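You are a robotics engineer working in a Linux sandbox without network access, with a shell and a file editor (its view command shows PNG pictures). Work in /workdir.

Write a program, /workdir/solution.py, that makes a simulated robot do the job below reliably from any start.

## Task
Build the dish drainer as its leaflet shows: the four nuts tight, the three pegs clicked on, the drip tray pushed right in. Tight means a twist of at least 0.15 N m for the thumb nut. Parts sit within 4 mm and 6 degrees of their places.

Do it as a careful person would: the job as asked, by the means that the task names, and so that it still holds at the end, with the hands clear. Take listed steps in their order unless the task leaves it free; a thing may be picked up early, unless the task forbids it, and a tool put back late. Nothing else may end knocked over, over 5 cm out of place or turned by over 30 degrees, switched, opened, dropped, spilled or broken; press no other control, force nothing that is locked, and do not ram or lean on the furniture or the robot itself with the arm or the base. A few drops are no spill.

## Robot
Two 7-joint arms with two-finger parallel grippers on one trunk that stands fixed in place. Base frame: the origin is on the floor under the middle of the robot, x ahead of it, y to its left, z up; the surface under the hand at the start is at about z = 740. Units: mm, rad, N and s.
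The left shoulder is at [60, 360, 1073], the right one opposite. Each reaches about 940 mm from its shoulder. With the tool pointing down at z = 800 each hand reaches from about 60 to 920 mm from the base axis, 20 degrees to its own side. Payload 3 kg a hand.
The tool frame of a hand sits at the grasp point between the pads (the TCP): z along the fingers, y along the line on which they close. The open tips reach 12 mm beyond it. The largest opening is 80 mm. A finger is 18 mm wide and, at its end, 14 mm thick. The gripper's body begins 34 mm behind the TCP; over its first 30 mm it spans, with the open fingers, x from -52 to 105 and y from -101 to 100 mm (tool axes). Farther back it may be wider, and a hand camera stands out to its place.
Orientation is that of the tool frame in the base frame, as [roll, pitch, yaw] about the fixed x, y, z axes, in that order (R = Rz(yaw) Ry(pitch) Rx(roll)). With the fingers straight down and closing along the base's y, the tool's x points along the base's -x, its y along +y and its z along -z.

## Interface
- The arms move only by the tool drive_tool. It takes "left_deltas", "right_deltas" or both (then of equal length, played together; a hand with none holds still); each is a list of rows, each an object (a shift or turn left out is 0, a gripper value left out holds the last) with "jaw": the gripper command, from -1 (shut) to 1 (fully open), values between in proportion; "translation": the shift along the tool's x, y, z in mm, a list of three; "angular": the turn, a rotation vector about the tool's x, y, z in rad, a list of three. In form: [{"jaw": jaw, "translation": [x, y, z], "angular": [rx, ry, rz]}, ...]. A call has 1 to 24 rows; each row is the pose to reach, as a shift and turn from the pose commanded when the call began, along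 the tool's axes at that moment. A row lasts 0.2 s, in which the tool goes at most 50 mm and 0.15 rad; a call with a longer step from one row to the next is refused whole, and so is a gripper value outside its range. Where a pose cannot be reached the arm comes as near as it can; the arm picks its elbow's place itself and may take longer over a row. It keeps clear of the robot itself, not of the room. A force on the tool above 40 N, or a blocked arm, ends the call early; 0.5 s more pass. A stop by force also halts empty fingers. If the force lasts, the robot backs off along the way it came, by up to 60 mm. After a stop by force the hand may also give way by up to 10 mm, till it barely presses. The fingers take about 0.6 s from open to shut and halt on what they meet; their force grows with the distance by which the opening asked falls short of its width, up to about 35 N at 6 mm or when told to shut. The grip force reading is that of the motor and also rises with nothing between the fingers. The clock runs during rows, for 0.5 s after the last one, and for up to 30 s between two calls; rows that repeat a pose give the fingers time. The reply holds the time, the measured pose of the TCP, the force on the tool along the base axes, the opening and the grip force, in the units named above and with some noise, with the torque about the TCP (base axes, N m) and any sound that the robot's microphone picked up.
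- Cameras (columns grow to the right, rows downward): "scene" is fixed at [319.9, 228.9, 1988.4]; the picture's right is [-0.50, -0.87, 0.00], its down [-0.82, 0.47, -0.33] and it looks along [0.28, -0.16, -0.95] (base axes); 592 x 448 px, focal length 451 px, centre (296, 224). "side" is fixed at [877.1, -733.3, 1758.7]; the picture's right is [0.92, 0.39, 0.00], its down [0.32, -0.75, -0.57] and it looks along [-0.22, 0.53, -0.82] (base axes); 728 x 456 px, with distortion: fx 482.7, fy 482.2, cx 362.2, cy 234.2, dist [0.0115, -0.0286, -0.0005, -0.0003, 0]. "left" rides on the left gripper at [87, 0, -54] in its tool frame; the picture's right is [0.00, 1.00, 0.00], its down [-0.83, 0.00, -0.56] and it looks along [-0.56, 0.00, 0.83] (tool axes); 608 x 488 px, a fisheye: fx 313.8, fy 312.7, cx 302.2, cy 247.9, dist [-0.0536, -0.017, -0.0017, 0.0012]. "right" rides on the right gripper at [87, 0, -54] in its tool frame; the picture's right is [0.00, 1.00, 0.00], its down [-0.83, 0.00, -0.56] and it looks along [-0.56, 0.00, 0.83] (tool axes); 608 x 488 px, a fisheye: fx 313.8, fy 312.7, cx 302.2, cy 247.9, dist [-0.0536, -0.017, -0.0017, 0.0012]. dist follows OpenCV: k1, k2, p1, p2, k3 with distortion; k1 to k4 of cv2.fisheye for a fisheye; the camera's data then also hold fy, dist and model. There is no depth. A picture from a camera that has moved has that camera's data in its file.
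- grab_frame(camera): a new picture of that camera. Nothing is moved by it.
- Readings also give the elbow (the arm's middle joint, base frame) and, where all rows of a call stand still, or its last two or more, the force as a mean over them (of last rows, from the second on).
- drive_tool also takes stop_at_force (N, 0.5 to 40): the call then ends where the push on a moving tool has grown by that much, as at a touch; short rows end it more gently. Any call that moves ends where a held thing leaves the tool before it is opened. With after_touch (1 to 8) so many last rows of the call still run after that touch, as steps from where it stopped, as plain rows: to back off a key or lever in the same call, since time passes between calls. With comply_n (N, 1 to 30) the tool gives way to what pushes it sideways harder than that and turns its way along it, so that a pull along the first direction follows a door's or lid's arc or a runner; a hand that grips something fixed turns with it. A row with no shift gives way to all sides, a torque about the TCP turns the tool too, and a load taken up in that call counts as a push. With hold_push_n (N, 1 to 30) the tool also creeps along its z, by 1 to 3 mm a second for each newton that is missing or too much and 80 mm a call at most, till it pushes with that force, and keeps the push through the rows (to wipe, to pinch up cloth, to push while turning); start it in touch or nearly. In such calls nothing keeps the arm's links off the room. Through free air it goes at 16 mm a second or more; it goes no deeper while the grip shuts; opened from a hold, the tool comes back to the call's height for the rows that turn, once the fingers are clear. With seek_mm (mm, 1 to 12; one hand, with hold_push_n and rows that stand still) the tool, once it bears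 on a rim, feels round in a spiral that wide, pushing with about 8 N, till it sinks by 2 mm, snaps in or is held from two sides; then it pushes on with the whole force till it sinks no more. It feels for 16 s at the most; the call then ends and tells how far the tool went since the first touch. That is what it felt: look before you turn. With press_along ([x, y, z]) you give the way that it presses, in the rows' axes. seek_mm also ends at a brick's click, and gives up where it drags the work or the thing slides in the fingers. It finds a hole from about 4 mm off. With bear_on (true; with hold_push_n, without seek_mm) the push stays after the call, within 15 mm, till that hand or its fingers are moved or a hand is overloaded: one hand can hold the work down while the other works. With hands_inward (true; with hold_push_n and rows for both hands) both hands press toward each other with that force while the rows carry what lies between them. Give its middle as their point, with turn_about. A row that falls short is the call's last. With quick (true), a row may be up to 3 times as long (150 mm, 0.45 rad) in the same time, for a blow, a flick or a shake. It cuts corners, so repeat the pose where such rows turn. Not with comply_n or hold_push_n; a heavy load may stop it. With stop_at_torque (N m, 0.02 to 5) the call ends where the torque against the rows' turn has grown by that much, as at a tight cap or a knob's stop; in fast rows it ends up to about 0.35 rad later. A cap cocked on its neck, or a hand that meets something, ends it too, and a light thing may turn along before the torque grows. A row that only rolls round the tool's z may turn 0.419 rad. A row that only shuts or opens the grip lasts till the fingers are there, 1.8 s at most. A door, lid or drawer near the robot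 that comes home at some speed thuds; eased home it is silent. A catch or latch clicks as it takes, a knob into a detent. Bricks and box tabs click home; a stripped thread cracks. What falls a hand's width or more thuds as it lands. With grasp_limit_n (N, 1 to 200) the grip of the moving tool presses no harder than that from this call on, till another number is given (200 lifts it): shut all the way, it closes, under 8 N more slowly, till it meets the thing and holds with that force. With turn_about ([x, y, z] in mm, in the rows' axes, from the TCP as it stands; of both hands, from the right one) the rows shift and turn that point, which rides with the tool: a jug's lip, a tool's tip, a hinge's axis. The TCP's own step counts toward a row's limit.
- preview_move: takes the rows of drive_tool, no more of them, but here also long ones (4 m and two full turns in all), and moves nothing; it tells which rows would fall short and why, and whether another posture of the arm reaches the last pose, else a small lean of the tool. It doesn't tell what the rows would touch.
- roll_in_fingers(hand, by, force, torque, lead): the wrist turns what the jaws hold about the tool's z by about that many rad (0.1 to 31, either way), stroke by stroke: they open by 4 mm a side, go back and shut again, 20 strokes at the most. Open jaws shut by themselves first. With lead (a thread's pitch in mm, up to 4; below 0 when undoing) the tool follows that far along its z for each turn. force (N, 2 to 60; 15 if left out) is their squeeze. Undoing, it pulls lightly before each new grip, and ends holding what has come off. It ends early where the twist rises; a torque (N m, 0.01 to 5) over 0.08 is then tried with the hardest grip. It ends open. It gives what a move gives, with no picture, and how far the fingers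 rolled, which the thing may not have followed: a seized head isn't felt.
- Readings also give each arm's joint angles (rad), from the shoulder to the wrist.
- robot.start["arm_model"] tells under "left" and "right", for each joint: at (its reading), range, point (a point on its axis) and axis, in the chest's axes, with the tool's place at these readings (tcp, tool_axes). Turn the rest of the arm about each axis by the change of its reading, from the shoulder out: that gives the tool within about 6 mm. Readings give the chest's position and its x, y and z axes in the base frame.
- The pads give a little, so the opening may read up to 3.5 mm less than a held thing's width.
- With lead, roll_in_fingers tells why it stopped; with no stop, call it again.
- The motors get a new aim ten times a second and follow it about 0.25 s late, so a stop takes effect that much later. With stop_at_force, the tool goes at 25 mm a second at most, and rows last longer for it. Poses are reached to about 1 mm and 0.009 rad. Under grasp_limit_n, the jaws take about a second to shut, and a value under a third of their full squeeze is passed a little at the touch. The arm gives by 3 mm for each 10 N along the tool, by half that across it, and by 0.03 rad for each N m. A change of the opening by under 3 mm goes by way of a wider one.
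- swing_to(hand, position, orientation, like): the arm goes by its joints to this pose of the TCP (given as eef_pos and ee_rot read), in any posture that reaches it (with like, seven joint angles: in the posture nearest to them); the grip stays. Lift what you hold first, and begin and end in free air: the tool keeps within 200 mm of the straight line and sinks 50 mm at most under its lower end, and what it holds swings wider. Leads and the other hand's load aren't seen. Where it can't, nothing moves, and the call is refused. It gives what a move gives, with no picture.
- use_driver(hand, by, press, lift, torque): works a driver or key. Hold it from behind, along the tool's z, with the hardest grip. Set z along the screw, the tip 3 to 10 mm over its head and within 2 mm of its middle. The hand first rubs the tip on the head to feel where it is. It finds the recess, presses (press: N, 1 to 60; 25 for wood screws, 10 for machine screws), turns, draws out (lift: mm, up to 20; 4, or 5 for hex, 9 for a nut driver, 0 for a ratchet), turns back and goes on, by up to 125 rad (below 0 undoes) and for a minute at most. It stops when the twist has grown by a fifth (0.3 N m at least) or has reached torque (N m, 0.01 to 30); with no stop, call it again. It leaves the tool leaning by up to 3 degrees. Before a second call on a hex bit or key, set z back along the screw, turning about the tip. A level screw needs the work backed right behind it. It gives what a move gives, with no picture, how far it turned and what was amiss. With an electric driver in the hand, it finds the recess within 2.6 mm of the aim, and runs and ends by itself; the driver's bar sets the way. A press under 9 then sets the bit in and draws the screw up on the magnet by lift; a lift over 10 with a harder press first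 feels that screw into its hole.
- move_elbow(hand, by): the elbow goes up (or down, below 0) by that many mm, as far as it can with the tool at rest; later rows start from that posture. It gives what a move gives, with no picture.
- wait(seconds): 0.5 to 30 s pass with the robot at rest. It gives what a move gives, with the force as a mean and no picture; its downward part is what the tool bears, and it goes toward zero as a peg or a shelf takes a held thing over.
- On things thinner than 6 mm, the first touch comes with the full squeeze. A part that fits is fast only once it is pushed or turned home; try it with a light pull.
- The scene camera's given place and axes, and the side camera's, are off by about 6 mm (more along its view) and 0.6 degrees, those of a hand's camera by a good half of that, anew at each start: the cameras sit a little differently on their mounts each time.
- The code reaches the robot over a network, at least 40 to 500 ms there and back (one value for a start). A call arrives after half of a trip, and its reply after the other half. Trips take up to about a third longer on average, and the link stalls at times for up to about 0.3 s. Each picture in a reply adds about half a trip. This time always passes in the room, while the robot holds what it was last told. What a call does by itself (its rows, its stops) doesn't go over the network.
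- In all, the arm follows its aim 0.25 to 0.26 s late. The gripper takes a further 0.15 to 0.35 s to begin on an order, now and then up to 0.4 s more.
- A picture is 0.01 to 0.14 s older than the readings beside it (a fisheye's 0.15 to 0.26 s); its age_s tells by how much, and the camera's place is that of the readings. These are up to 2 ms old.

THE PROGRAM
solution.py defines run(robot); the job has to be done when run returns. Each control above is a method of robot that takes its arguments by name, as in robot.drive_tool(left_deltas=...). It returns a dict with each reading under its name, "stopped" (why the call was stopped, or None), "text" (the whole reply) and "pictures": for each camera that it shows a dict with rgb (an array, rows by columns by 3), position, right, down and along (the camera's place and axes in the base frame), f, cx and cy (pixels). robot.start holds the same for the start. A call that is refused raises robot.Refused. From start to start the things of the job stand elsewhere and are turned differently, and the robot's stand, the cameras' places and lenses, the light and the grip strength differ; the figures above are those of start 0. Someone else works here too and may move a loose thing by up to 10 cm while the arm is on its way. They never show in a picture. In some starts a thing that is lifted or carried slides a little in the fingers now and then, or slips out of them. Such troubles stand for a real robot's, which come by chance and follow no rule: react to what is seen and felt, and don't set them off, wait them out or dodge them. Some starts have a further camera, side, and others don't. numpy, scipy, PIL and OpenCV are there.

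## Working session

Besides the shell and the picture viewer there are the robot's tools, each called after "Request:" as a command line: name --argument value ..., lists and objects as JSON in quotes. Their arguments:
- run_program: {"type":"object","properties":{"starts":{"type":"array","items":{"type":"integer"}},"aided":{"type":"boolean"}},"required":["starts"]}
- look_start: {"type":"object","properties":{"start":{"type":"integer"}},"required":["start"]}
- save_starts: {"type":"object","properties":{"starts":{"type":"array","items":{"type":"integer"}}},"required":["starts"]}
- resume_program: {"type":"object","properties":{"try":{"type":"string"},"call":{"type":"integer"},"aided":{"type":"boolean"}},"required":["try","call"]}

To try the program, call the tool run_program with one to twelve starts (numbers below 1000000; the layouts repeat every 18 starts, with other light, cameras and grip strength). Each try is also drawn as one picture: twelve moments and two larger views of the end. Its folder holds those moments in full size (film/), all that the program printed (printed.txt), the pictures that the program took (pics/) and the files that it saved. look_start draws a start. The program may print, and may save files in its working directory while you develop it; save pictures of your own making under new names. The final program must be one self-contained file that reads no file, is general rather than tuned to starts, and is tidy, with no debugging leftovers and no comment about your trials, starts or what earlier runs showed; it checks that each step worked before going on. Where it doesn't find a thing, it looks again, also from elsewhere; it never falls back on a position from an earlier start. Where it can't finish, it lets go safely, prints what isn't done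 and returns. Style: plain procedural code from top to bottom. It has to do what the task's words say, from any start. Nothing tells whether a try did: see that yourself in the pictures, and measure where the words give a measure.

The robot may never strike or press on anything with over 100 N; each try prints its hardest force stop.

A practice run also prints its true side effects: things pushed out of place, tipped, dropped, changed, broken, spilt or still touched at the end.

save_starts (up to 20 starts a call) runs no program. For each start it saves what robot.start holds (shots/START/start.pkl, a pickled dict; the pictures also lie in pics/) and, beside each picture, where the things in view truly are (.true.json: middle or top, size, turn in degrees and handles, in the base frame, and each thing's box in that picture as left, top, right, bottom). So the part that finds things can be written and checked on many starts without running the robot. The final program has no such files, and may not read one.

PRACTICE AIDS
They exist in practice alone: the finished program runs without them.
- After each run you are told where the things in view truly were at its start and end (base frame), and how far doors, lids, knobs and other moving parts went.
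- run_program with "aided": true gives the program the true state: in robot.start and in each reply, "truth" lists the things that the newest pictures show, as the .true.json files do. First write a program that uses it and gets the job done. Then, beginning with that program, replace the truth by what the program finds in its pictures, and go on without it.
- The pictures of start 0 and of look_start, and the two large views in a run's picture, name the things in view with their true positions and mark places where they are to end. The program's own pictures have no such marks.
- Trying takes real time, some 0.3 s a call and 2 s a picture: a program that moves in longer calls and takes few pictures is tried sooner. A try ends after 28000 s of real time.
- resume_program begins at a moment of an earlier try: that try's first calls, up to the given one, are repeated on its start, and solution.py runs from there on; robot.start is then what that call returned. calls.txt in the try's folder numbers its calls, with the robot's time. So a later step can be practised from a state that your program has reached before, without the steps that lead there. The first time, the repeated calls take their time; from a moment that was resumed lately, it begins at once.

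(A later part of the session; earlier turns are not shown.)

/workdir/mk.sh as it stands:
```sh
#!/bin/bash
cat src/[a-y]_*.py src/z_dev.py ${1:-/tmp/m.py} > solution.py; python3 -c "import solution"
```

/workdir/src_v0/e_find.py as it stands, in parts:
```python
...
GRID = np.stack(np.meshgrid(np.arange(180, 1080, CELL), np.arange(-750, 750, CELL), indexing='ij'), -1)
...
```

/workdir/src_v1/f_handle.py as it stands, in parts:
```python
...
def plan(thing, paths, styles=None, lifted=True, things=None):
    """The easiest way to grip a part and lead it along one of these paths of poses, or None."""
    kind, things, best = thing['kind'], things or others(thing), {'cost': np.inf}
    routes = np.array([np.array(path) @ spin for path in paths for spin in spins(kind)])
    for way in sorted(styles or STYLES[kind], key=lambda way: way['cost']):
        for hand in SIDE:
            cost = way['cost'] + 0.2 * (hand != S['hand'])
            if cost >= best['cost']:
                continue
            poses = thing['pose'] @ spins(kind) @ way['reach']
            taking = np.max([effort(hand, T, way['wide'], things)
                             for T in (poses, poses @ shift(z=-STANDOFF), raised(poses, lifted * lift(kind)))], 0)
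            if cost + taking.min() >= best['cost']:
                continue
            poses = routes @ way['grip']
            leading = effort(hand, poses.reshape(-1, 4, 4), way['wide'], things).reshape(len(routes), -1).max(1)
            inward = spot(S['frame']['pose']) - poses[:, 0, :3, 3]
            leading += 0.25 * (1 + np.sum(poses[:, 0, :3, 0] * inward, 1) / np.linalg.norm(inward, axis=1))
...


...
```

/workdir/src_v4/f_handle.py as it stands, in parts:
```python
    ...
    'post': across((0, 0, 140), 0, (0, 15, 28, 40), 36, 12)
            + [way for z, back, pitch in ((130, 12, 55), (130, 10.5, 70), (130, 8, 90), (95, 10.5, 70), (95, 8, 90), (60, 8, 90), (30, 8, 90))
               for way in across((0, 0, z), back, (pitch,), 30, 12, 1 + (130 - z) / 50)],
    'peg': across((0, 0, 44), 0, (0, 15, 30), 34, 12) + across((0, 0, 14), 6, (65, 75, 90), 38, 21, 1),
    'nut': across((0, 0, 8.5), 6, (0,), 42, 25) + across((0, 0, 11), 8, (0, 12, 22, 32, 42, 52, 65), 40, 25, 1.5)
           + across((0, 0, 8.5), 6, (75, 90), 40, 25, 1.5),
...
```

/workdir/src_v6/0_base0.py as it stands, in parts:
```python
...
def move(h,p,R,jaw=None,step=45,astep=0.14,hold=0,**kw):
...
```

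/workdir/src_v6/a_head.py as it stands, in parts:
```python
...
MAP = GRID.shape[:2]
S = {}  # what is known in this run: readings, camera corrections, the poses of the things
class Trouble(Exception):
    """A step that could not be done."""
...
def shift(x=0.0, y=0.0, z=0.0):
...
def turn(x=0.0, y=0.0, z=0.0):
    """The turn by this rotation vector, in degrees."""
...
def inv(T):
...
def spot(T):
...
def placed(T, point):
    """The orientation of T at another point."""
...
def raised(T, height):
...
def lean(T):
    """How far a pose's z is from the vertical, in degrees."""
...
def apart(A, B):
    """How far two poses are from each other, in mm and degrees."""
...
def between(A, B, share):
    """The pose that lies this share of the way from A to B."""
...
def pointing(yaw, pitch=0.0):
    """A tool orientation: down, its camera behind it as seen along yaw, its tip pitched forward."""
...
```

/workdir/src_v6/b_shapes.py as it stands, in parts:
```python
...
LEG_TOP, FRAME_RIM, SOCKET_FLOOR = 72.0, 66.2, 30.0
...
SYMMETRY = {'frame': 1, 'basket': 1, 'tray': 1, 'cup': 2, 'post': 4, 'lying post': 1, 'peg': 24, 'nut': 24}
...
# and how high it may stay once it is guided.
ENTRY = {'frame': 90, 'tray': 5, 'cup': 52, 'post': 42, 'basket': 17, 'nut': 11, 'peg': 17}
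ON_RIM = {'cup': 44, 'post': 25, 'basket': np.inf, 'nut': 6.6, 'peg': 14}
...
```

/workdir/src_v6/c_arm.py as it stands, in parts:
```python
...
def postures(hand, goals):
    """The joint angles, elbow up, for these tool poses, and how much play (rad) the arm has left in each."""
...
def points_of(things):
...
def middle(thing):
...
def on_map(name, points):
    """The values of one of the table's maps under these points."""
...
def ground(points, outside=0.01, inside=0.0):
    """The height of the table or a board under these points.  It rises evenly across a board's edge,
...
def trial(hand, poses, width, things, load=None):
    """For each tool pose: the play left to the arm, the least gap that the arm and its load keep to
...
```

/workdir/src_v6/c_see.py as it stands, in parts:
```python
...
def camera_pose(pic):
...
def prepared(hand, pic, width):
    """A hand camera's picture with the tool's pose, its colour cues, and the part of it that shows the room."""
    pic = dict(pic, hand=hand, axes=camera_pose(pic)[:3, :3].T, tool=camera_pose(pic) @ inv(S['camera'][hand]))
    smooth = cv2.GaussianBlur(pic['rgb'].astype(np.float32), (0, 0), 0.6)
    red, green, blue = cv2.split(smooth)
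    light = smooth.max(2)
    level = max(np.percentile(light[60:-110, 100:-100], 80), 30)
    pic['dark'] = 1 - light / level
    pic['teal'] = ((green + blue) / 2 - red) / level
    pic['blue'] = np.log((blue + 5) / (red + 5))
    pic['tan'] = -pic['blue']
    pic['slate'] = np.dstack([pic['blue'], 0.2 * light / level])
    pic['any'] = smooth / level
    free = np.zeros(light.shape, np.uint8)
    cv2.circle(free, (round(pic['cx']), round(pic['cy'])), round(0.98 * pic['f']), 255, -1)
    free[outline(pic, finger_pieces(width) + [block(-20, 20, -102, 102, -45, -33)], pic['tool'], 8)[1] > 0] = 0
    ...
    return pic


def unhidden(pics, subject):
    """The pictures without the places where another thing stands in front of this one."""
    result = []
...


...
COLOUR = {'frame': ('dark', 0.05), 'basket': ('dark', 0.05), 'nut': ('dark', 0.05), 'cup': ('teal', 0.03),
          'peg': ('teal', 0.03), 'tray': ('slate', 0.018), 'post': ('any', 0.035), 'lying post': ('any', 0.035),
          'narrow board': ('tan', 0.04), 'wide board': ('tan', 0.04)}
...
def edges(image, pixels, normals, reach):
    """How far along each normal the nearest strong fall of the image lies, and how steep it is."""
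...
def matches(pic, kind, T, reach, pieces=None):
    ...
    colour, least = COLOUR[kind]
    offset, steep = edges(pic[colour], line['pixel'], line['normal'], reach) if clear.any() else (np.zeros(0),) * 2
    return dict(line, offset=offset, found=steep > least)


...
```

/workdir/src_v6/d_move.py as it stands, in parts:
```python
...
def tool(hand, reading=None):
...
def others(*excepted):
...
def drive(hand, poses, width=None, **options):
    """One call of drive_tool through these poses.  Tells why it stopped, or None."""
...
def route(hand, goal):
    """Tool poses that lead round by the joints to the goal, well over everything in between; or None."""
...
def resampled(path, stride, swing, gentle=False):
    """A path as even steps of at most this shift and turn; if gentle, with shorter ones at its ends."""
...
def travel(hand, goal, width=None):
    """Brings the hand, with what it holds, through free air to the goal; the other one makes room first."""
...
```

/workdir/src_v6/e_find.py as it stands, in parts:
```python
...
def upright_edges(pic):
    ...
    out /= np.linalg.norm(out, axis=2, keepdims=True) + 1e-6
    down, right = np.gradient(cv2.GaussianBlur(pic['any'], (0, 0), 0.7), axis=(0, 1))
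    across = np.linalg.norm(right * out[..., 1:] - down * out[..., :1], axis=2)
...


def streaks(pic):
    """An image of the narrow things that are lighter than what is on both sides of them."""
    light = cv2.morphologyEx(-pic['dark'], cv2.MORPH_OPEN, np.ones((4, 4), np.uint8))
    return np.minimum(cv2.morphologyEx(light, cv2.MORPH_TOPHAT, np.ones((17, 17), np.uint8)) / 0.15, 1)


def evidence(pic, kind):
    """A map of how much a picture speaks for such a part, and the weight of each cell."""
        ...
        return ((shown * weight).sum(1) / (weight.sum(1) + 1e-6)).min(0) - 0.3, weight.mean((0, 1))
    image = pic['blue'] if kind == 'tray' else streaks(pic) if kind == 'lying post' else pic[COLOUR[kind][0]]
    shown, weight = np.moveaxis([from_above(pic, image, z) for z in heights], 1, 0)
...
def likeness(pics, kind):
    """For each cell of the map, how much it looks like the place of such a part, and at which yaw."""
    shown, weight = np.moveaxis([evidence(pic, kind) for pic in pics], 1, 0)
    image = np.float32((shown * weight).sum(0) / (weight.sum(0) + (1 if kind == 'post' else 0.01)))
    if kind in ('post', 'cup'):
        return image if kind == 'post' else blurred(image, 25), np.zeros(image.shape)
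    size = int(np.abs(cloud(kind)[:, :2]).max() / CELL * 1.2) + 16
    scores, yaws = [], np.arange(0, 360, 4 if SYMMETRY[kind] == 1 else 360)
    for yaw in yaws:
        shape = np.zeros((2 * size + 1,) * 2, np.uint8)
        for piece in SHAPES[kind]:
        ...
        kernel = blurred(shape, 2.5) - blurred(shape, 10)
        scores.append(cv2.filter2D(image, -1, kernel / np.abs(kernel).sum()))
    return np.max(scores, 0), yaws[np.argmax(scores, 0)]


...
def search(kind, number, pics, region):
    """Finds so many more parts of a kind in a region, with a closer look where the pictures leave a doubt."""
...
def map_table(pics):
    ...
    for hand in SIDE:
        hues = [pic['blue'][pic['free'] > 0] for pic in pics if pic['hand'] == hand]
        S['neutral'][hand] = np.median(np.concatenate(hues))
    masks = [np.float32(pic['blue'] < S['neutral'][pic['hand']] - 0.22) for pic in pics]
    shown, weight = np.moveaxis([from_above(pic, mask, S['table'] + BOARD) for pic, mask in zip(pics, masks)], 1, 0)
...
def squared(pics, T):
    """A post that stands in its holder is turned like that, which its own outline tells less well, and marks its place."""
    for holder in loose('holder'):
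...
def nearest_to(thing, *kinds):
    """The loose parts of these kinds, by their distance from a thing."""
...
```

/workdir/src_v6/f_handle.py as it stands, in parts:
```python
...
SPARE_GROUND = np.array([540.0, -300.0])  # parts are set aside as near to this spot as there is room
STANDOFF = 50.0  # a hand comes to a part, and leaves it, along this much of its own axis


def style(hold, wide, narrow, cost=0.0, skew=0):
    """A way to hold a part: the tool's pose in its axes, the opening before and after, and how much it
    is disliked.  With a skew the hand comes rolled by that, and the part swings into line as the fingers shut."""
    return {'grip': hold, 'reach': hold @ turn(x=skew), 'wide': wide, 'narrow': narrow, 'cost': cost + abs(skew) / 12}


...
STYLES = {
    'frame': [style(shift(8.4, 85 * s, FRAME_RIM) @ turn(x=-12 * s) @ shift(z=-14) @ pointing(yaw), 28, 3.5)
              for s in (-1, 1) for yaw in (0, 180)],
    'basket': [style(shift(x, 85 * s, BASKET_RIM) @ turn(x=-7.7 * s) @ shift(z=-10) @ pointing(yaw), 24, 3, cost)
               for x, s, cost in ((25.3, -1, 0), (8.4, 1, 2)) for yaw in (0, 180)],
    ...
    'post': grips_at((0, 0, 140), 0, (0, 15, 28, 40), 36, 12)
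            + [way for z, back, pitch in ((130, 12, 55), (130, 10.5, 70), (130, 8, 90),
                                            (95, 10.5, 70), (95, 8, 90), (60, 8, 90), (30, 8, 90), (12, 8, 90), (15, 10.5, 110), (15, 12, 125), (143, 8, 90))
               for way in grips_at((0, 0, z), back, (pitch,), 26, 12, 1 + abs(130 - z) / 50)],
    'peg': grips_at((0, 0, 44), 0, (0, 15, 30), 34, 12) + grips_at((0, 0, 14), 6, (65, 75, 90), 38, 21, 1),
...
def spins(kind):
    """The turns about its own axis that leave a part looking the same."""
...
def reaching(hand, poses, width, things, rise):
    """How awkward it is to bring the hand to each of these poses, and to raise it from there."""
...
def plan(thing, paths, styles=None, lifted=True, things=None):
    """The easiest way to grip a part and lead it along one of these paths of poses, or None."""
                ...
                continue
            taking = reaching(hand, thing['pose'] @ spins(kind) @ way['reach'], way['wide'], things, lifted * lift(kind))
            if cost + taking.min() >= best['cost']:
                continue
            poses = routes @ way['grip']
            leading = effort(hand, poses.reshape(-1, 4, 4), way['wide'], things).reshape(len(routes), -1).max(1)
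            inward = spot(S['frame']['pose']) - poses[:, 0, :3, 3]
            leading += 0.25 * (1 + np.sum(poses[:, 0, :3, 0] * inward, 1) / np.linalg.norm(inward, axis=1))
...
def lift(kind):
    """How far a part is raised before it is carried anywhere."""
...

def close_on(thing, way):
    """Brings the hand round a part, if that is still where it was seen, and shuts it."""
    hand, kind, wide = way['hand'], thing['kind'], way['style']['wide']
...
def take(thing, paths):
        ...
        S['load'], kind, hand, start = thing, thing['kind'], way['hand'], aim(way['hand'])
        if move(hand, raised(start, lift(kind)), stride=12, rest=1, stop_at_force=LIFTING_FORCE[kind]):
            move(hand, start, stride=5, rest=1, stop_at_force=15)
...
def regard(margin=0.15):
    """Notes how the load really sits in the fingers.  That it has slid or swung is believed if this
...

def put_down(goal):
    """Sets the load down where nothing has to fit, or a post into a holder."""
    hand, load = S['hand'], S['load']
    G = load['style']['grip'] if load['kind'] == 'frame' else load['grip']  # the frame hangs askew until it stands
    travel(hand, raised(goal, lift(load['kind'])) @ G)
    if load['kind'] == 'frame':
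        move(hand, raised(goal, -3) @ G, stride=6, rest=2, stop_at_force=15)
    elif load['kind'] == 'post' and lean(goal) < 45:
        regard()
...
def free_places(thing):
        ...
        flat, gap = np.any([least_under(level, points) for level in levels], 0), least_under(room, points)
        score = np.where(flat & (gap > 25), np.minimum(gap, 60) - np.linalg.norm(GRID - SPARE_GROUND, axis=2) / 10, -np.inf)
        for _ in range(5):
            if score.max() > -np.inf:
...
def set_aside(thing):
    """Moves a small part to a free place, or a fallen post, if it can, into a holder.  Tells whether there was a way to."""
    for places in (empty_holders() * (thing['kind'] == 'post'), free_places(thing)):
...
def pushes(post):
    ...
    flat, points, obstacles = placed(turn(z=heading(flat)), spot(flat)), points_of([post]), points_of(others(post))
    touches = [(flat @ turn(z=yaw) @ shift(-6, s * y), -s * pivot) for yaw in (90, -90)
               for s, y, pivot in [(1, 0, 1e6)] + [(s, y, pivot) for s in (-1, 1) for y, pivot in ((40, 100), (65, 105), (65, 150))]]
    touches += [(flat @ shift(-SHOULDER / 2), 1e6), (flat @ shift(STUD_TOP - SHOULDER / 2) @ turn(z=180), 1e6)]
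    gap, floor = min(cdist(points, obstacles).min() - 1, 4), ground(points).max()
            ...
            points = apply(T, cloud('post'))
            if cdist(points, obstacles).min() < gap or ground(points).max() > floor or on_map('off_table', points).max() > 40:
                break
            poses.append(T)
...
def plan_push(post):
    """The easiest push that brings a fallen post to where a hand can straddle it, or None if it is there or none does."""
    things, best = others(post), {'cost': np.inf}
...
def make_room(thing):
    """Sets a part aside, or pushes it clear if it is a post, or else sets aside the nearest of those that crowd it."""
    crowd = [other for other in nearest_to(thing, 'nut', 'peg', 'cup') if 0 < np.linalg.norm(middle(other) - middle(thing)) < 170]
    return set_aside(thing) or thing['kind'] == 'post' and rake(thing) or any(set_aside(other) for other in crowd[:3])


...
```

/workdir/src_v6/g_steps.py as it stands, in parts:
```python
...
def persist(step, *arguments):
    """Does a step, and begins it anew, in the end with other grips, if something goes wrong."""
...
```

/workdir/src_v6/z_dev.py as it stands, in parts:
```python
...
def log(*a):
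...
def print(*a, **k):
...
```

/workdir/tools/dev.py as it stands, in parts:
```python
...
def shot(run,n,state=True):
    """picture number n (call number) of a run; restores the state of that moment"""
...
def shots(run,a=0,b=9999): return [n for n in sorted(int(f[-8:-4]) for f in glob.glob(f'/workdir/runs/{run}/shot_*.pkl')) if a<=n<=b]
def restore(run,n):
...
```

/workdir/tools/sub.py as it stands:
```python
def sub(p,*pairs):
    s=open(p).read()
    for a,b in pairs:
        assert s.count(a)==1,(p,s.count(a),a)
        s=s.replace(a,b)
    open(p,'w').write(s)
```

```bash
cd /workdir; cat > /tmp/ed1.py <<'EOF'
import sys; sys.path.insert(0,'tools')
from sub import sub
sub('src/b_shapes.py',("ENTRY = {'frame': 90,","ENTRY = {'frame': 55,"))
sub('src/f_handle.py',
("STANDOFF = 50.0  # a hand comes to a part, and leaves it, along this much of its own axis\n",
 "STANDOFF = 50.0  # a hand comes to a part, and leaves it, along this much of its own axis\n"
 "FRAME_TIP = 35.0  # degrees; held out level, the frame's weight would lever the fingers open\n"),
('''            + [way for z, back, pitch in ((130, 12, 55), (130, 10.5, 70), (130, 8, 90),
                                            (95, 10.5, 70), (95, 8, 90), (60, 8, 90), (30, 8, 90), (12, 8, 90), (15, 10.5, 110), (15, 12, 125), (143, 8, 90))
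''','''            + [way for z, back, pitch in ((130, 12, 55), (130, 10.5, 70), (130, 8, 90), (95, 10.5, 70), (95, 8, 90),
                                          (60, 8, 90), (30, 8, 90), (12, 8, 90), (15, 10.5, 110), (15, 12, 125),
                                          (143, 8, 90))
'''),
('''            taking = reaching(hand, thing['pose'] @ spins(kind) @ way['reach'], way['wide'], things, lifted * lift(kind))
''','''            poses = thing['pose'] @ spins(kind) @ way['reach']
            taking = reaching(hand, poses, way['wide'], things, lifted * lift(kind))
'''),
('''def close_on(thing, way):
''','''def tipped(pose, angle, height):
    """A pose of the frame in the hand, with the held side raised by this angle about the far side at this height."""
    side = np.sign(S['load']['grip'][1, 3])
    hinge = shift(0, -97 * side, height)
    return pose @ hinge @ turn(x=side * angle) @ inv(hinge)


def aloft(pose):
    """The tool pose in which the load hangs over this pose, ready to be carried."""
    load = S['load']
    if load['kind'] == 'frame':
        pose = tipped(pose, max(FRAME_TIP, lean(load['pose'])), FRAME_RIM)
    return raised(pose, lift(load['kind'])) @ load['grip']


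def close_on(thing, way):
'''),
("if move(hand, raised(start, lift(kind)), stride=12,","if move(hand, aloft(start @ inv(thing['grip'])), stride=12,"),
('''def put_down(goal):
    """Sets the load down where nothing has to fit, or a post into a holder."""
    hand, load = S['hand'], S['load']
    G = load['style']['grip'] if load['kind'] == 'frame' else load['grip']  # the frame hangs askew until it stands
    travel(hand, raised(goal, lift(load['kind'])) @ G)
    if load['kind'] == 'frame':
        move(hand, raised(goal, -3) @ G, stride=6, rest=2, stop_at_force=15)
''','''def stand_frame(goal):
    """Lowers the frame onto its far feet, and then about these till it stands."""
    hand, frame = S['hand'], S['load']
    regard()
    poses = [raised(tipped(goal, share * lean(frame['pose']), 15), 3 * share - 3)
             @ between(frame['style']['grip'], frame['grip'], share) for share in np.linspace(1, 0, 21)]
    if not move(hand, poses[0], stride=8, stop_at_force=15):
        drive(hand, poses + [poses[-1]] * 2, stop_at_force=15)
    if apart(tool(hand), poses[-1])[0] > 20:
        raise Trouble('the frame has come down on something')


def put_down(goal):
    """Sets the load down where nothing has to fit, or a post into a holder."""
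    load = S['load']
    travel(S['hand'], aloft(goal))
    if load['kind'] == 'frame':
        stand_frame(goal)
'''),
('''        score = np.where(flat & (gap > 25), np.minimum(gap, 60) - np.linalg.norm(GRID - SPARE_GROUND, axis=2) / 10, -np.inf)
''','''        score = np.minimum(gap, 60) - np.linalg.norm(GRID - SPARE_GROUND, axis=2) / 10
        score[~flat | (gap <= 25)] = -np.inf
'''),
('''    """Moves a small part to a free place, or a fallen post, if it can, into a holder.  Tells whether there was a way to."""''',
 '''    """Moves a small part to a free place, a fallen post best into a holder.  Tells whether there was a way to."""'''),
('''    touches = [(flat @ turn(z=yaw) @ shift(-6, s * y), -s * pivot) for yaw in (90, -90)
               for s, y, pivot in [(1, 0, 1e6)] + [(s, y, pivot) for s in (-1, 1) for y, pivot in ((40, 100), (65, 105), (65, 150))]]
''','''    levers = [(0, 1e6)] + [(s * y, -s * pivot) for s in (-1, 1) for y, pivot in ((40, 100), (65, 105), (65, 150))]
    touches = [(flat @ turn(z=yaw) @ shift(-6, y), pivot) for yaw in (90, -90) for y, pivot in levers]
'''),
('''            if cdist(points, obstacles).min() < gap or ground(points).max() > floor or on_map('off_table', points).max() > 40:
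''','''            blocked = cdist(points, obstacles).min() < gap or ground(points).max() > floor
            if blocked or on_map('off_table', points).max() > 40:
'''),
('''    """The easiest push that brings a fallen post to where a hand can straddle it, or None if it is there or none does."""''',
 '''    """The easiest push that brings a fallen post to where a hand can straddle it better, or None."""'''),
('''    crowd = [other for other in nearest_to(thing, 'nut', 'peg', 'cup') if 0 < np.linalg.norm(middle(other) - middle(thing)) < 170]
''','''    crowd = [other for other in nearest_to(thing, 'nut', 'peg', 'cup')
             if 0 < np.linalg.norm(middle(other) - middle(thing)) < 170]
'''),
)
sub('src/c_see.py',
('''    """A hand camera's picture with the tool's pose, its colour cues, and the part of it that shows the room."""
    pic = dict(pic, hand=hand, axes=camera_pose(pic)[:3, :3].T, tool=camera_pose(pic) @ inv(S['camera'][hand]))
    smooth = cv2.GaussianBlur(pic['rgb'].astype(np.float32), (0, 0), 0.6)
    red, green, blue = cv2.split(smooth)
    light = smooth.max(2)
    level = max(np.percentile(light[60:-110, 100:-100], 80), 30)
    pic['dark'] = 1 - light / level
    pic['teal'] = ((green + blue) / 2 - red) / level
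    pic['blue'] = np.log((blue + 5) / (red + 5))
    pic['tan'] = -pic['blue']
    pic['slate'] = np.dstack([pic['blue'], 0.2 * light / level])
    pic['any'] = smooth / level
    free = np.zeros(light.shape, np.uint8)
''','''    """A hand camera's picture with the tool's pose and the part of it that shows the room."""
    pic = dict(pic, hand=hand, axes=camera_pose(pic)[:3, :3].T, tool=camera_pose(pic) @ inv(S['camera'][hand]), cue={})
    free = np.zeros(pic['rgb'].shape[:2], np.uint8)
'''),
('''def unhidden(pics, subject):
''','''def cue(pic, name):
    """An image of how much a picture shows of one colour.  The last one asked for is kept."""
    if name not in pic['cue']:
        smooth = cv2.GaussianBlur(pic['rgb'].astype(np.float32), (0, 0), 0.6)
        red, green, blue = cv2.split(smooth)
        light, hue = np.maximum(np.maximum(red, green), blue), np.log((blue + 5) / (red + 5))
        level = max(np.percentile(light[60:-110, 100:-100], 80), 30)
        cues = {'dark': 1 - light / level, 'teal': ((green + blue) / 2 - red) / level, 'blue': hue, 'tan': -hue,
                'slate': np.dstack([hue, 0.2 * light / level]), 'any': smooth / level}
        pic['cue'].clear()
        pic['cue'][name] = cues[name]
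    return pic['cue'][name]


def unhidden(pics, subject):
'''),
("edges(pic[colour], line['pixel'], line['normal'], reach) if clear.any() else (np.zeros(0),) * 2",
 "edges(cue(pic, colour), line['pixel'], line['normal'], reach) if clear.any() else np.zeros((2, 0))"),
)
sub('src/e_find.py',
("cv2.GaussianBlur(pic['any'],","cv2.GaussianBlur(cue(pic, 'any'),"),
("-pic['dark']","-cue(pic, 'dark')"),
("image = pic['blue'] if kind == 'tray' else streaks(pic) if kind == 'lying post' else pic[COLOUR[kind][0]]",
 "image = streaks(pic) if kind == 'lying post' else cue(pic, 'blue' if kind == 'tray' else COLOUR[kind][0])"),
('''    shown, weight = np.moveaxis([evidence(pic, kind) for pic in pics], 1, 0)
    image = np.float32((shown * weight).sum(0) / (weight.sum(0) + (1 if kind == 'post' else 0.01)))
''','''    total, weights = sum(np.array([shown * weight, weight]) for shown, weight in (evidence(pic, kind) for pic in pics))
    image = np.float32(total / (weights + (1 if kind == 'post' else 0.01)))
'''),
('''    scores, yaws = [], np.arange(0, 360, 4 if SYMMETRY[kind] == 1 else 360)
    for yaw in yaws:
''','''    best, yaws = np.full(MAP, -np.inf), np.zeros(MAP)
    for yaw in range(0, 360, 4 if SYMMETRY[kind] == 1 else 360):
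'''),
('''        scores.append(cv2.filter2D(image, -1, kernel / np.abs(kernel).sum()))
    return np.max(scores, 0), yaws[np.argmax(scores, 0)]
''','''        score = cv2.filter2D(image, -1, kernel / np.abs(kernel).sum())
        best, yaws = np.maximum(best, score), np.where(score > best, yaw, yaws)
    return best, yaws
'''),
("[pic['blue'][pic['free'] > 0]","[cue(pic, 'blue')[pic['free'] > 0]"),
("np.float32(pic['blue'] <","np.float32(cue(pic, 'blue') <"),
('''    """A post that stands in its holder is turned like that, which its own outline tells less well, and marks its place."""''',
 '''    """A post in a holder is turned like that, which its own outline tells less well, and marks the holder's place."""'''),
)
EOF
python3 /tmp/ed1.py && awk 'length>120{print FILENAME": "FNR}' src/[a-y]_*.py; grep -n "pic\['\(dark\|teal\|blue\|tan\|slate\|any\)'\]" src/[a-z]_*.py tools/*.py; cat tools/fake.py; cat /tmp/t25.py
```

```text
"""kinematic dry run of the planner"""
from dev import *
import solution as sol
class Fake:
    class Refused(Exception): pass
    def __init__(s):
        s.start=dict(START0); s.r={k:v for k,v in START0.items() if k!='pictures'}; s.T={h:tool(h,START0) for h in SIDE}; s.total=0; s.narrow=0
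    def drive_tool(s,**k):
        h=L if 'left_deltas' in k else R; rows=k[h+'_deltas']; r=s.r=dict(s.r); assert 1<=len(rows)<=24
        pt,pa=np.zeros(3),np.zeros(3)
        for row in rows:
            t,a=np.array(row.get('translation',[0,0,0])),np.array(row.get('angular',[0,0,0]))
            d=(Rotation.from_rotvec(pa).inv()*Rotation.from_rotvec(a)).magnitude()
            assert np.linalg.norm(t-pt)<=50 and d<=(0.419 if not a[:2].any() else 0.15),(t-pt,d)
            pt,pa=t,a
            if 'jaw' in row: r[h+'_gripper_width']=max((row['jaw']+1)*40,s.narrow if row['jaw']==-1 else 0)
        s.T[h]=s.T[h]@placed(turn(*np.degrees(a)),t); q,play=postures(h,[s.T[h]])
        if play[0]<0.0: print('   PLAY',h,pp(s.T[h]),play,q)
        r[h+'_eef_pos']=spot(s.T[h]).tolist(); r[h+'_ee_rot']=Rotation.from_matrix(s.T[h][:3,:3]).as_euler('xyz').tolist(); r[h+'_joint angles']=q[0].tolist()
        r[h+'_elbow']=forward(h,q)[1][0,3].tolist(); r['time_s']+=len(rows)*0.2+0.9; r['stopped']=None; r['text']='heard: snap' if k.get('stop_at_force')==13 else ''
        if k.get('stop_at_force')==3: r['stopped']='force on the tool changed'
        r[h+'_moment']=[0,0,0.3*(r[h+'_gripper_width']>20)]
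        if 'stop_at_torque' in k:
            s.total+=a[2]
            if s.total>38: s.total=0; r['stopped']='torque grew'
        return r
def dry(st):
    pics,things=calibrated(st,'survey','calib'); rob=Fake()
    S.update(robot=rob,reading=rob.r,things=things,frame=things[0],load=None,hand=L,lowest=740,floors=np.zeros(GRID.shape[:2]),neutral={},aim={h:tool(h,START0) for h in SIDE},calls=0)
    map_table(pics)
    note_holders()
    for t in loose('nut','peg'): t['pose']=shift(*spot(t['pose']))
    for k,T in pickle.load(open('tools/fine.pkl','rb'))[st]: things[k]['pose']=T
    sol.survey=lambda:None
    sol.persist(place_frame); fast=os.environ.get('ONLY')
    sol.place_frame=lambda:None
    build(); report()
LYING={'nut':40,'peg':100}
sol.picture=lambda h:{'tool':tool(h)}; sol.unhidden=lambda p,t:p; sol.agreement=lambda *a,**k:1.0; _fit=sol.fit; sol.fit=lambda pics,kind,T,*a,**k:_fit(pics,kind,T,*a,**k) if 'board' in kind else T
sol.pose_near=lambda pics,kind,T,*a:(T,1.0)
sol.views=lambda *a,**k:[None]
_c=sol.close_on
def co(t,way): S['robot'].narrow=way['style']['narrow']; _c(t,way)
sol.close_on=co
_l=sol.lower
def lo(goal,entry): _l(goal,entry); move(S['hand'],raised(aim(S['hand']),4+5.7*(S['load']['kind']=='nut' and entry>5))); return True
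sol.lower=lo
os.chdir('/workdir')
sol.persist=lambda step,*a: (log('==',step.__name__,*a),step(*a))[1] if not S.get('retry') else None
def persist(step,*a):
    log('==',step.__name__,*a); S['tried']=[]
    for k in range(3):
        try: return step(*a)
        except Trouble as e: print('SETBACK',e); sol.recover()
    raise Trouble
sol.persist=persist
_s=sol.seen_on_seat
def ss(t):
    if t['kind']!='tray': t['pose']=base_of(t['kind'])['pose']@SEATS[t['kind']][t['seat']]@shift(z=5*(t['kind']=='nut' and 'done' not in t))
    return _s(t)
sol.seen_on_seat=ss
if __name__=='__main__':
    for st in map(int,sys.argv[1:]):
        t0=time.time(); print('######',st)
        try: dry(st)
        except Trouble: print('FAILED',st)
        print('###### cpu',time.time()-t0,'sim',S['reading']['time_s'])
import os; os.environ['OMP_NUM_THREADS']='1'
import sys,resource,faulthandler; sys.path.insert(0,'/workdir/tools'); faulthandler.enable()
from dev import *
run='034_start2010'; restore(run,258); N=shots(run,258,333); print(N,len(N))
pics=[shot(run,n) for n in N]
rss=lambda: resource.getrusage(0).ru_maxrss//1024
print('rss',rss()); S.update(floors=floors()); t0=time.time()
class Stop(Exception): pass
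def v(*a,**k): raise Stop
solution.views=v
try: print(search('post',1,pics,whole_table()))
except Stop: print('would look again')
print('rss',rss(),time.time()-t0)
print([ (t['centre'],t['tilt'],t['yaw']) for p in pics[:1] for t in p['truth'] if 'post' in t['name']])
```

```bash
cd /workdir; ./mk.sh /tmp/m0.py; python3 /tmp/t25.py; cat > /tmp/u1.py <<'EOF'
import os; os.environ['OMP_NUM_THREADS']='1'
import sys; sys.path.insert(0,'/workdir/tools')
from dev import *
seen=set()
for d in sorted(glob.glob('/workdir/runs/03[0-4]_*'))[::-1]:
    run=os.path.basename(d); st=int(run.split('start')[1])%18
    if not os.path.exists(d+'/dev.log'): continue
    import re
    m=re.search(r'#(\d+)  closed \w+ frame',open(d+'/dev.log').read())
    if not m: continue
    n=int(m.group(1)); restore(run,n); shot(run,shots(run,0,n)[-1]); S['tried']=[]
    site=[l for l in open(d+'/dev.log') if ' site ' in l][0]
    v=re.findall(r'-?\d+\.\d*',site.split('site')[1]); site=shift(*map(float,v[:3]))@turn(z=float(v[3]))
    fr=S['frame']; way=plan(fr,[[site,raised(site,lift('frame'))]]); h=way['hand']; G=way['style']['grip']
    fr.update(grip=G,style=way['style']); S['load']=fr; S['hand']=h
    A=aloft(fr['pose']); up=resampled([fr['pose']@G,A],20,8); p1,g1,o1=trial(h,up,10,others(fr))
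    sag=9; s=np.sign(G[1,3]); P=A@inv(G); P=shift(*spot(A))@placed(P,[0,0,0])@turn(x=s*sag)@inv(placed(P,[0,0,0]))@shift(*-spot(A))@P
    fr.update(pose=P,grip=inv(P)@A); B=aloft(site)
    q=postures(h,[A])[0][0]; S['reading']=dict(S['reading']); S['reading'].update({h+'_eef_pos':spot(A),h+'_ee_rot':Rotation.from_matrix(A[:3,:3]).as_euler('xyz'),h+'_joint angles':q,h+'_gripper_width':8}); S['aim']={h:A}
    path=route(h,B)
    down=[raised(tipped(site,k*lean(P),15),3*k-3)@between(G,fr['grip'],k) for k in np.linspace(1,0,8)]
    p2,g2,o2=trial(h,[B]+down,10,others(fr))
    txt='NO ROUTE'
    if path: p3,g3,o3=trial(h,path,40,others(fr),fr); txt='route play %.2f gap %.0f out %.0f top %.0f n %d'%(p3.min(),g3.min(),o3.max(),max(T[2,3] for T in path),len(path))
    print(run,st,h,s,'up %.2f %.0f %.0f'%(p1.min(),g1.min(),o1.max()),'z %.0f low %.0f'%(A[2,3],points_of([fr])[:,2].min()),'down %.2f %.0f %.0f'%(p2.min(),g2.min(),o2.max()),txt)
    S['load']=None
EOF
python3 /tmp/u1.py
```

```text
[261, 264, 267, 269, 272, 274, 277, 279, 281, 284, 289, 292, 295, 299, 302, 310, 312, 315, 317, 319, 321, 325, 327, 330, 332] 25
rss 126
would look again
rss 267 7.95347261428833
[([708.0, -214.0, 750.0], 93, 175.0), ([485.0, -183.0, 853.0], 0, 0.0), ([721.0, -340.0, 831.0], 0, -90.0), ([720.0, -430.0, 831.0], 0, -90.0)]
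034_start2011 13 right -1.0 up 0.51 36 0 z 978 low 815 down 0.48 62 0 route play 0.53 gap 24 out 0 top 1053 n 23
034_start2010 12 right 1.0 up 0.54 90 0 z 978 low 816 down 0.49 62 0 route play 0.54 gap 51 out 0 top 1053 n 18
034_start2009 11 right -1.0 up 0.51 55 0 z 979 low 816 down 0.47 62 0 route play 0.55 gap 48 out 18 top 1054 n 19
034_start2008 10 left 1.0 up 0.51 90 0 z 978 low 816 down 0.49 62 0 route play 0.48 gap 28 out 42 top 1053 n 21
034_start2007 9 left -1.0 up 0.51 90 0 z 979 low 816 down 0.50 62 0 route play 0.54 gap 77 out 3 top 1054 n 22
034_start2006 8 right -1.0 up 0.45 25 0 z 978 low 816 down 0.48 62 0 route play 0.31 gap 54 out 0 top 1053 n 20
034_start2005 7 left -1.0 up 0.51 90 0 z 978 low 816 down 0.47 62 0 route play 0.55 gap 26 out 0 top 1000 n 13
034_start2004 6 right -1.0 up 0.47 90 0 z 978 low 815 down 0.48 62 0 route play 0.54 gap 49 out 0 top 1001 n 16
034_start2003 5 right 1.0 up 0.43 90 0 z 978 low 816 down 0.49 62 0 route play 0.44 gap 59 out 45 top 1053 n 24
034_start2002 4 right 1.0 up 0.52 79 0 z 978 low 816 down 0.49 62 0 route play 0.52 gap 76 out 0 top 1053 n 17
034_start2001 3 right 1.0 up 0.30 89 0 z 978 low 816 down 0.49 62 0 route play 0.32 gap 47 out 0 top 1053 n 23
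034_start2000 2 right -1.0 up 0.44 86 0 z 978 low 816 down 0.49 62 0 route play 0.52 gap 74 out 0 top 1053 n 23
033_start1011 3 right 1.0 up 0.30 89 0 z 977 low 815 down 0.49 62 0 route play 0.32 gap 46 out 0 top 1052 n 23
033_start1010 2 right -1.0 up 0.44 85 0 z 978 low 816 down 0.49 62 0 route play 0.53 gap 73 out 0 top 1053 n 23
033_start1009 1 right -1.0 up 0.51 81 0 z 978 low 816 down 0.49 62 0 route play 0.55 gap 51 out 0 top 1053 n 18
033_start1008 0 right -1.0 up 0.51 90 0 z 978 low 815 down 0.03 62 0 route play 0.31 gap 85 out 0 top 1001 n 11
033_start1007 17 right -1.0 up 0.51 82 0 z 978 low 816 down 0.49 62 0 route play 0.54 gap 71 out 0 top 1053 n 21
033_start1006 16 right -1.0 up 0.51 89 0 z 978 low 816 down 0.49 62 0 route play 0.52 gap 63 out 0 top 1053 n 20
033_start1005 15 right 1.0 up 0.52 89 0 z 978 low 816 down 0.48 62 0 route play 0.52 gap 83 out 0 top 1001 n 14
033_start1004 14 right 1.0 up 0.53 90 0 z 978 low 815 down 0.49 62 0 route play 0.54 gap 37 out 0 top 1053 n 21
033_start1003 13 right -1.0 up 0.51 35 0 z 978 low 815 down 0.48 62 0 route play 0.53 gap 23 out 0 top 1053 n 23
033_start1002 12 right 1.0 up 0.54 90 0 z 978 low 816 down 0.49 62 0 route play 0.54 gap 51 out 0 top 1053 n 18
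033_start1001 11 right -1.0 up 0.51 55 0 z 978 low 816 down 0.47 62 0 route play 0.55 gap 48 out 21 top 1053 n 19
033_start1000 10 left 1.0 up 0.51 90 0 z 978 low 815 down 0.51 62 0 route play 0.48 gap 73 out 44 top 1053 n 21
031_start64 10 left 1.0 up 0.51 90 0 z 978 low 815 down 0.49 62 0 route play 0.49 gap 28 out 44 top 1053 n 21
031_start60 6 right -1.0 up 0.46 90 0 z 978 low 815 down 0.48 62 0 route play 0.54 gap 49 out 0 top 1001 n 16
031_start59 5 right 1.0 up 0.43 89 0 z 977 low 815 down 0.49 62 0 route play 0.44 gap 60 out 45 top 1052 n 24
031_start57 3 right 1.0 up 0.31 90 0 z 978 low 815 down 0.49 62 0 route play 0.32 gap 46 out 0 top 1053 n 23
030_start56 2 right -1.0 up 0.44 85 0 z 978 low 816 down 0.49 62 0 route play 0.53 gap 72 out 0 top 1053 n 23
030_start55 1 right -1.0 up 0.51 82 0 z 978 low 815 down 0.49 62 0 route play 0.55 gap 51 out 0 top 1053 n 18
030_start54 0 right -1.0 up 0.51 90 0 z 978 low 815 down 0.04 62 0 route play 0.31 gap 85 out 0 top 1001 n 11
030_start51 15 right 1.0 up 0.52 89 0 z 978 low 816 down 0.48 62 0 route play 0.52 gap 83 out 0 top 1001 n 14
030_start44 8 right -1.0 up 0.45 25 0 z 978 low 816 down 0.48 62 0 route play 0.31 gap 54 out 0 top 1053 n 20
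030_start41 5 right 1.0 up 0.43 89 0 z 978 low 816 down 0.49 62 0 route play 0.44 gap 60 out 45 top 1053 n 24
```

```bash
cd /workdir; cat > /tmp/ed2.py <<'EOF'
import sys; sys.path.insert(0,'tools')
from sub import sub
s=open('src/f_handle.py').read()
a=s.index('def tipped('); b=s.index('def close_on(')
open('src/f_handle.py','w').write(s[:a]+s[b:])
sub('src/f_handle.py',
('''def style(hold, wide, narrow, cost=0.0, skew=0):
    """A way to hold a part: the tool's pose in its axes, the opening before and after, and how much it
    is disliked.  With a skew the hand comes rolled by that, and the part swings into line as the fingers shut."""
    return {'grip': hold, 'reach': hold @ turn(x=skew), 'wide': wide, 'narrow': narrow, 'cost': cost + abs(skew) / 12}
''','''def tipping(hold, angle, height):
    """The turn that raises the held side of the frame by this angle, about its far side at this height."""
    side = np.sign(hold[1, 3])
    hinge = shift(0, -97 * side, height)
    return hinge @ turn(x=side * angle) @ inv(hinge)


def style(hold, wide, narrow, cost=0.0, skew=0, tip=0):
    """A way to hold a part: the tool's pose in its axes, the opening before and after, and how much it
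    is disliked.  With a skew the hand comes rolled by that, and the part swings into line as the fingers shut.
    With a tip the part is tipped by that as it is lifted."""
    return {'grip': hold, 'reach': hold @ turn(x=skew), 'carry': tipping(hold, tip, FRAME_RIM) @ hold,
            'wide': wide, 'narrow': narrow, 'cost': cost + abs(skew) / 12}
'''),
('''    'frame': [style(shift(8.4, 85 * s, FRAME_RIM) @ turn(x=-12 * s) @ shift(z=-14) @ pointing(yaw), 28, 3.5)
              for s in (-1, 1) for yaw in (0, 180)],
''','''    'frame': [style(shift(8.4, 85 * s, FRAME_RIM) @ turn(x=-12 * s) @ shift(z=-14) @ pointing(yaw), 28, 3.5,
                    tip=FRAME_TIP) for s in (-1, 1) for yaw in (0, 180)],
'''),
('''            poses = routes @ way['grip']
''','''            poses = routes @ way['grip']
            poses[:, -1] = routes[:, -1] @ way['carry']
'''),
('''        if move(hand, aloft(start @ inv(thing['grip'])), stride=12,''','''        aloft = raised(start @ inv(way['style']['grip']) @ way['style']['carry'], lift(kind))
        if move(hand, aloft, stride=12,'''),
('''    hand, frame = S['hand'], S['load']
    regard()
    poses = [raised(tipped(goal, share * lean(frame['pose']), 15), 3 * share - 3)
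             @ between(frame['style']['grip'], frame['grip'], share) for share in np.linspace(1, 0, 21)]
''','''    hand, frame, hold = S['hand'], S['load'], S['load']['style']['grip']
    regard()
    poses = [raised(goal, 3 * share - 3) @ tipping(hold, share * lean(frame['pose']), 15)
             @ between(hold, frame['grip'], share) for share in np.linspace(1, 0, 21)]
'''),
('''    travel(S['hand'], aloft(goal))
''','''    G = load['style']['carry'] if load['kind'] == 'frame' else load['grip']
    travel(S['hand'], raised(goal, lift(load['kind'])) @ G)
'''),
)
sub('/tmp/u1.py',("A=aloft(fr['pose'])","A=raised(fr['pose'],80)@way['style']['carry']"),("B=aloft(site)","B=raised(site,80)@way['style']['carry']"),
("raised(tipped(site,k*lean(P),15),3*k-3)","raised(site@tipping(G,k*lean(P),15),3*k-3)"),("03[0-4]_*","03[34]_*"))
EOF
python3 /tmp/ed2.py; ./mk.sh /tmp/m0.py; python3 /tmp/u1.py | cut -c1-140
cat > /tmp/hf.py <<'EOF'


def build():
    try:
        persist(survey); persist(place_frame)
    except Exception:
        log(traceback.format_exc()); raise
EOF
./mk.sh /tmp/hf.py
```

```text
034_start2011 13 right -1.0 up 0.51 36 0 z 978 low 815 down 0.48 62 0 route play 0.53 gap 36 out 0 top 1053 n 23
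034_start2010 12 right 1.0 up 0.54 90 0 z 978 low 816 down 0.49 62 0 route play 0.53 gap 51 out 0 top 1053 n 19
034_start2009 11 right -1.0 up 0.51 55 0 z 979 low 816 down 0.47 62 0 route play 0.55 gap 54 out 19 top 1053 n 21
034_start2008 10 left 1.0 up 0.51 90 0 z 978 low 816 down 0.49 62 0 route play 0.48 gap 28 out 47 top 1053 n 22
034_start2007 9 left -1.0 up 0.51 90 0 z 979 low 816 down 0.50 62 0 route play 0.54 gap 77 out 3 top 1053 n 24
034_start2006 8 right -1.0 up 0.45 25 0 z 978 low 816 down 0.48 62 0 route play 0.30 gap 54 out 0 top 1053 n 21
034_start2005 7 left -1.0 up 0.51 90 0 z 978 low 816 down 0.47 62 0 route play 0.55 gap 35 out 0 top 978 n 13
034_start2004 6 right -1.0 up 0.47 90 0 z 978 low 815 down 0.48 62 0 route play 0.54 gap 59 out 0 top 978 n 16
034_start2003 5 right 1.0 up 0.43 90 0 z 978 low 816 down 0.49 62 0 route play 0.44 gap 52 out 45 top 1053 n 25
034_start2002 4 right 1.0 up 0.52 79 0 z 978 low 816 down 0.49 62 0 route play 0.52 gap 66 out 0 top 1053 n 18
034_start2001 3 right 1.0 up 0.30 89 0 z 978 low 816 down 0.49 62 0 route play 0.32 gap 44 out 0 top 1053 n 24
034_start2000 2 right -1.0 up 0.44 86 0 z 978 low 816 down 0.49 62 0 route play 0.53 gap 83 out 0 top 1053 n 24
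033_start1011 3 right 1.0 up 0.30 89 0 z 977 low 815 down 0.49 62 0 route play 0.32 gap 44 out 0 top 1052 n 24
033_start1010 2 right -1.0 up 0.44 85 0 z 978 low 816 down 0.49 62 0 route play 0.53 gap 83 out 0 top 1053 n 24
033_start1009 1 right -1.0 up 0.51 81 0 z 978 low 816 down 0.49 62 0 route play 0.55 gap 49 out 0 top 1053 n 19
033_start1008 0 right -1.0 up 0.51 90 0 z 978 low 815 down 0.03 62 0 route play 0.49 gap 87 out 0 top 978 n 11
033_start1007 17 right -1.0 up 0.51 82 0 z 978 low 816 down 0.49 62 0 route play 0.54 gap 71 out 0 top 1053 n 22
033_start1006 16 right -1.0 up 0.51 89 0 z 978 low 816 down 0.49 62 0 route play 0.52 gap 64 out 0 top 1053 n 22
033_start1005 15 right 1.0 up 0.52 89 0 z 978 low 816 down 0.48 62 0 route play 0.51 gap 71 out 0 top 978 n 14
033_start1004 14 right 1.0 up 0.53 90 0 z 978 low 815 down 0.49 62 0 route play 0.53 gap 30 out 0 top 1053 n 23
033_start1003 13 right -1.0 up 0.51 35 0 z 978 low 815 down 0.48 62 0 route play 0.53 gap 35 out 0 top 1053 n 23
033_start1002 12 right 1.0 up 0.54 90 0 z 978 low 816 down 0.49 62 0 route play 0.53 gap 51 out 0 top 1053 n 19
033_start1001 11 right -1.0 up 0.51 55 0 z 978 low 816 down 0.47 62 0 route play 0.55 gap 54 out 21 top 1053 n 21
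033_start1000 10 left 1.0 up 0.51 90 0 z 978 low 815 down 0.51 62 0 route play 0.48 gap 74 out 44 top 1053 n 22
```

```bash
cd /workdir; sed -e "s/03\[34\]_\*/033_start1008/" -e "s/    S\['load'\]=None/    print(postures(h,[B]+down), S['robot'].start['arm_model'][h]['range'],pp(site))/" /tmp/u1.py > /tmp/u2.py; python3 /tmp/u2.py
```

```text
033_start1008 0 right -1.0 up 0.51 90 0 z 978 low 815 down 0.03 62 0 route play 0.49 gap 87 out 0 top 978 n 11
(array([[ 0.47,  0.73,  0.01,  1.19,  0.11,  1.6 , -1.27],
       [ 0.44,  1.09,  0.04,  0.73,  0.09,  1.7 , -1.27],
       [ 0.46,  0.88,  0.02,  1.15,  0.09,  1.42, -1.28],
       [ 0.48,  0.77,  0.01,  1.39,  0.07,  1.2 , -1.27],
       [ 0.49,  0.7 ,  0.01,  1.57,  0.05,  1.01, -1.26],
       [ 0.51,  0.65,  0.  ,  1.71,  0.02,  0.83, -1.23],
       [ 0.53,  0.64, -0.  ,  1.82, -0.02,  0.65, -1.19],
       [ 0.55,  0.64, -0.02,  1.91, -0.07,  0.48, -1.14],
       [ 0.59,  0.66, -0.06,  1.97, -0.13,  0.31, -1.06]]), array([0.49, 0.03, 0.45, 0.54, 0.54, 0.55, 0.55, 0.54, 0.51])) [[-2.86234, 2.86234], [-1.72788, 1.72788], [-2.86234, 2.86234], [0.10472, 3.03687], [-2.86234, 2.86234], [-0.57596, 3.12414], [-3.64774, 2.07694]] [695.  -14.  739.9] y-81.0 t[0. 0.]
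```

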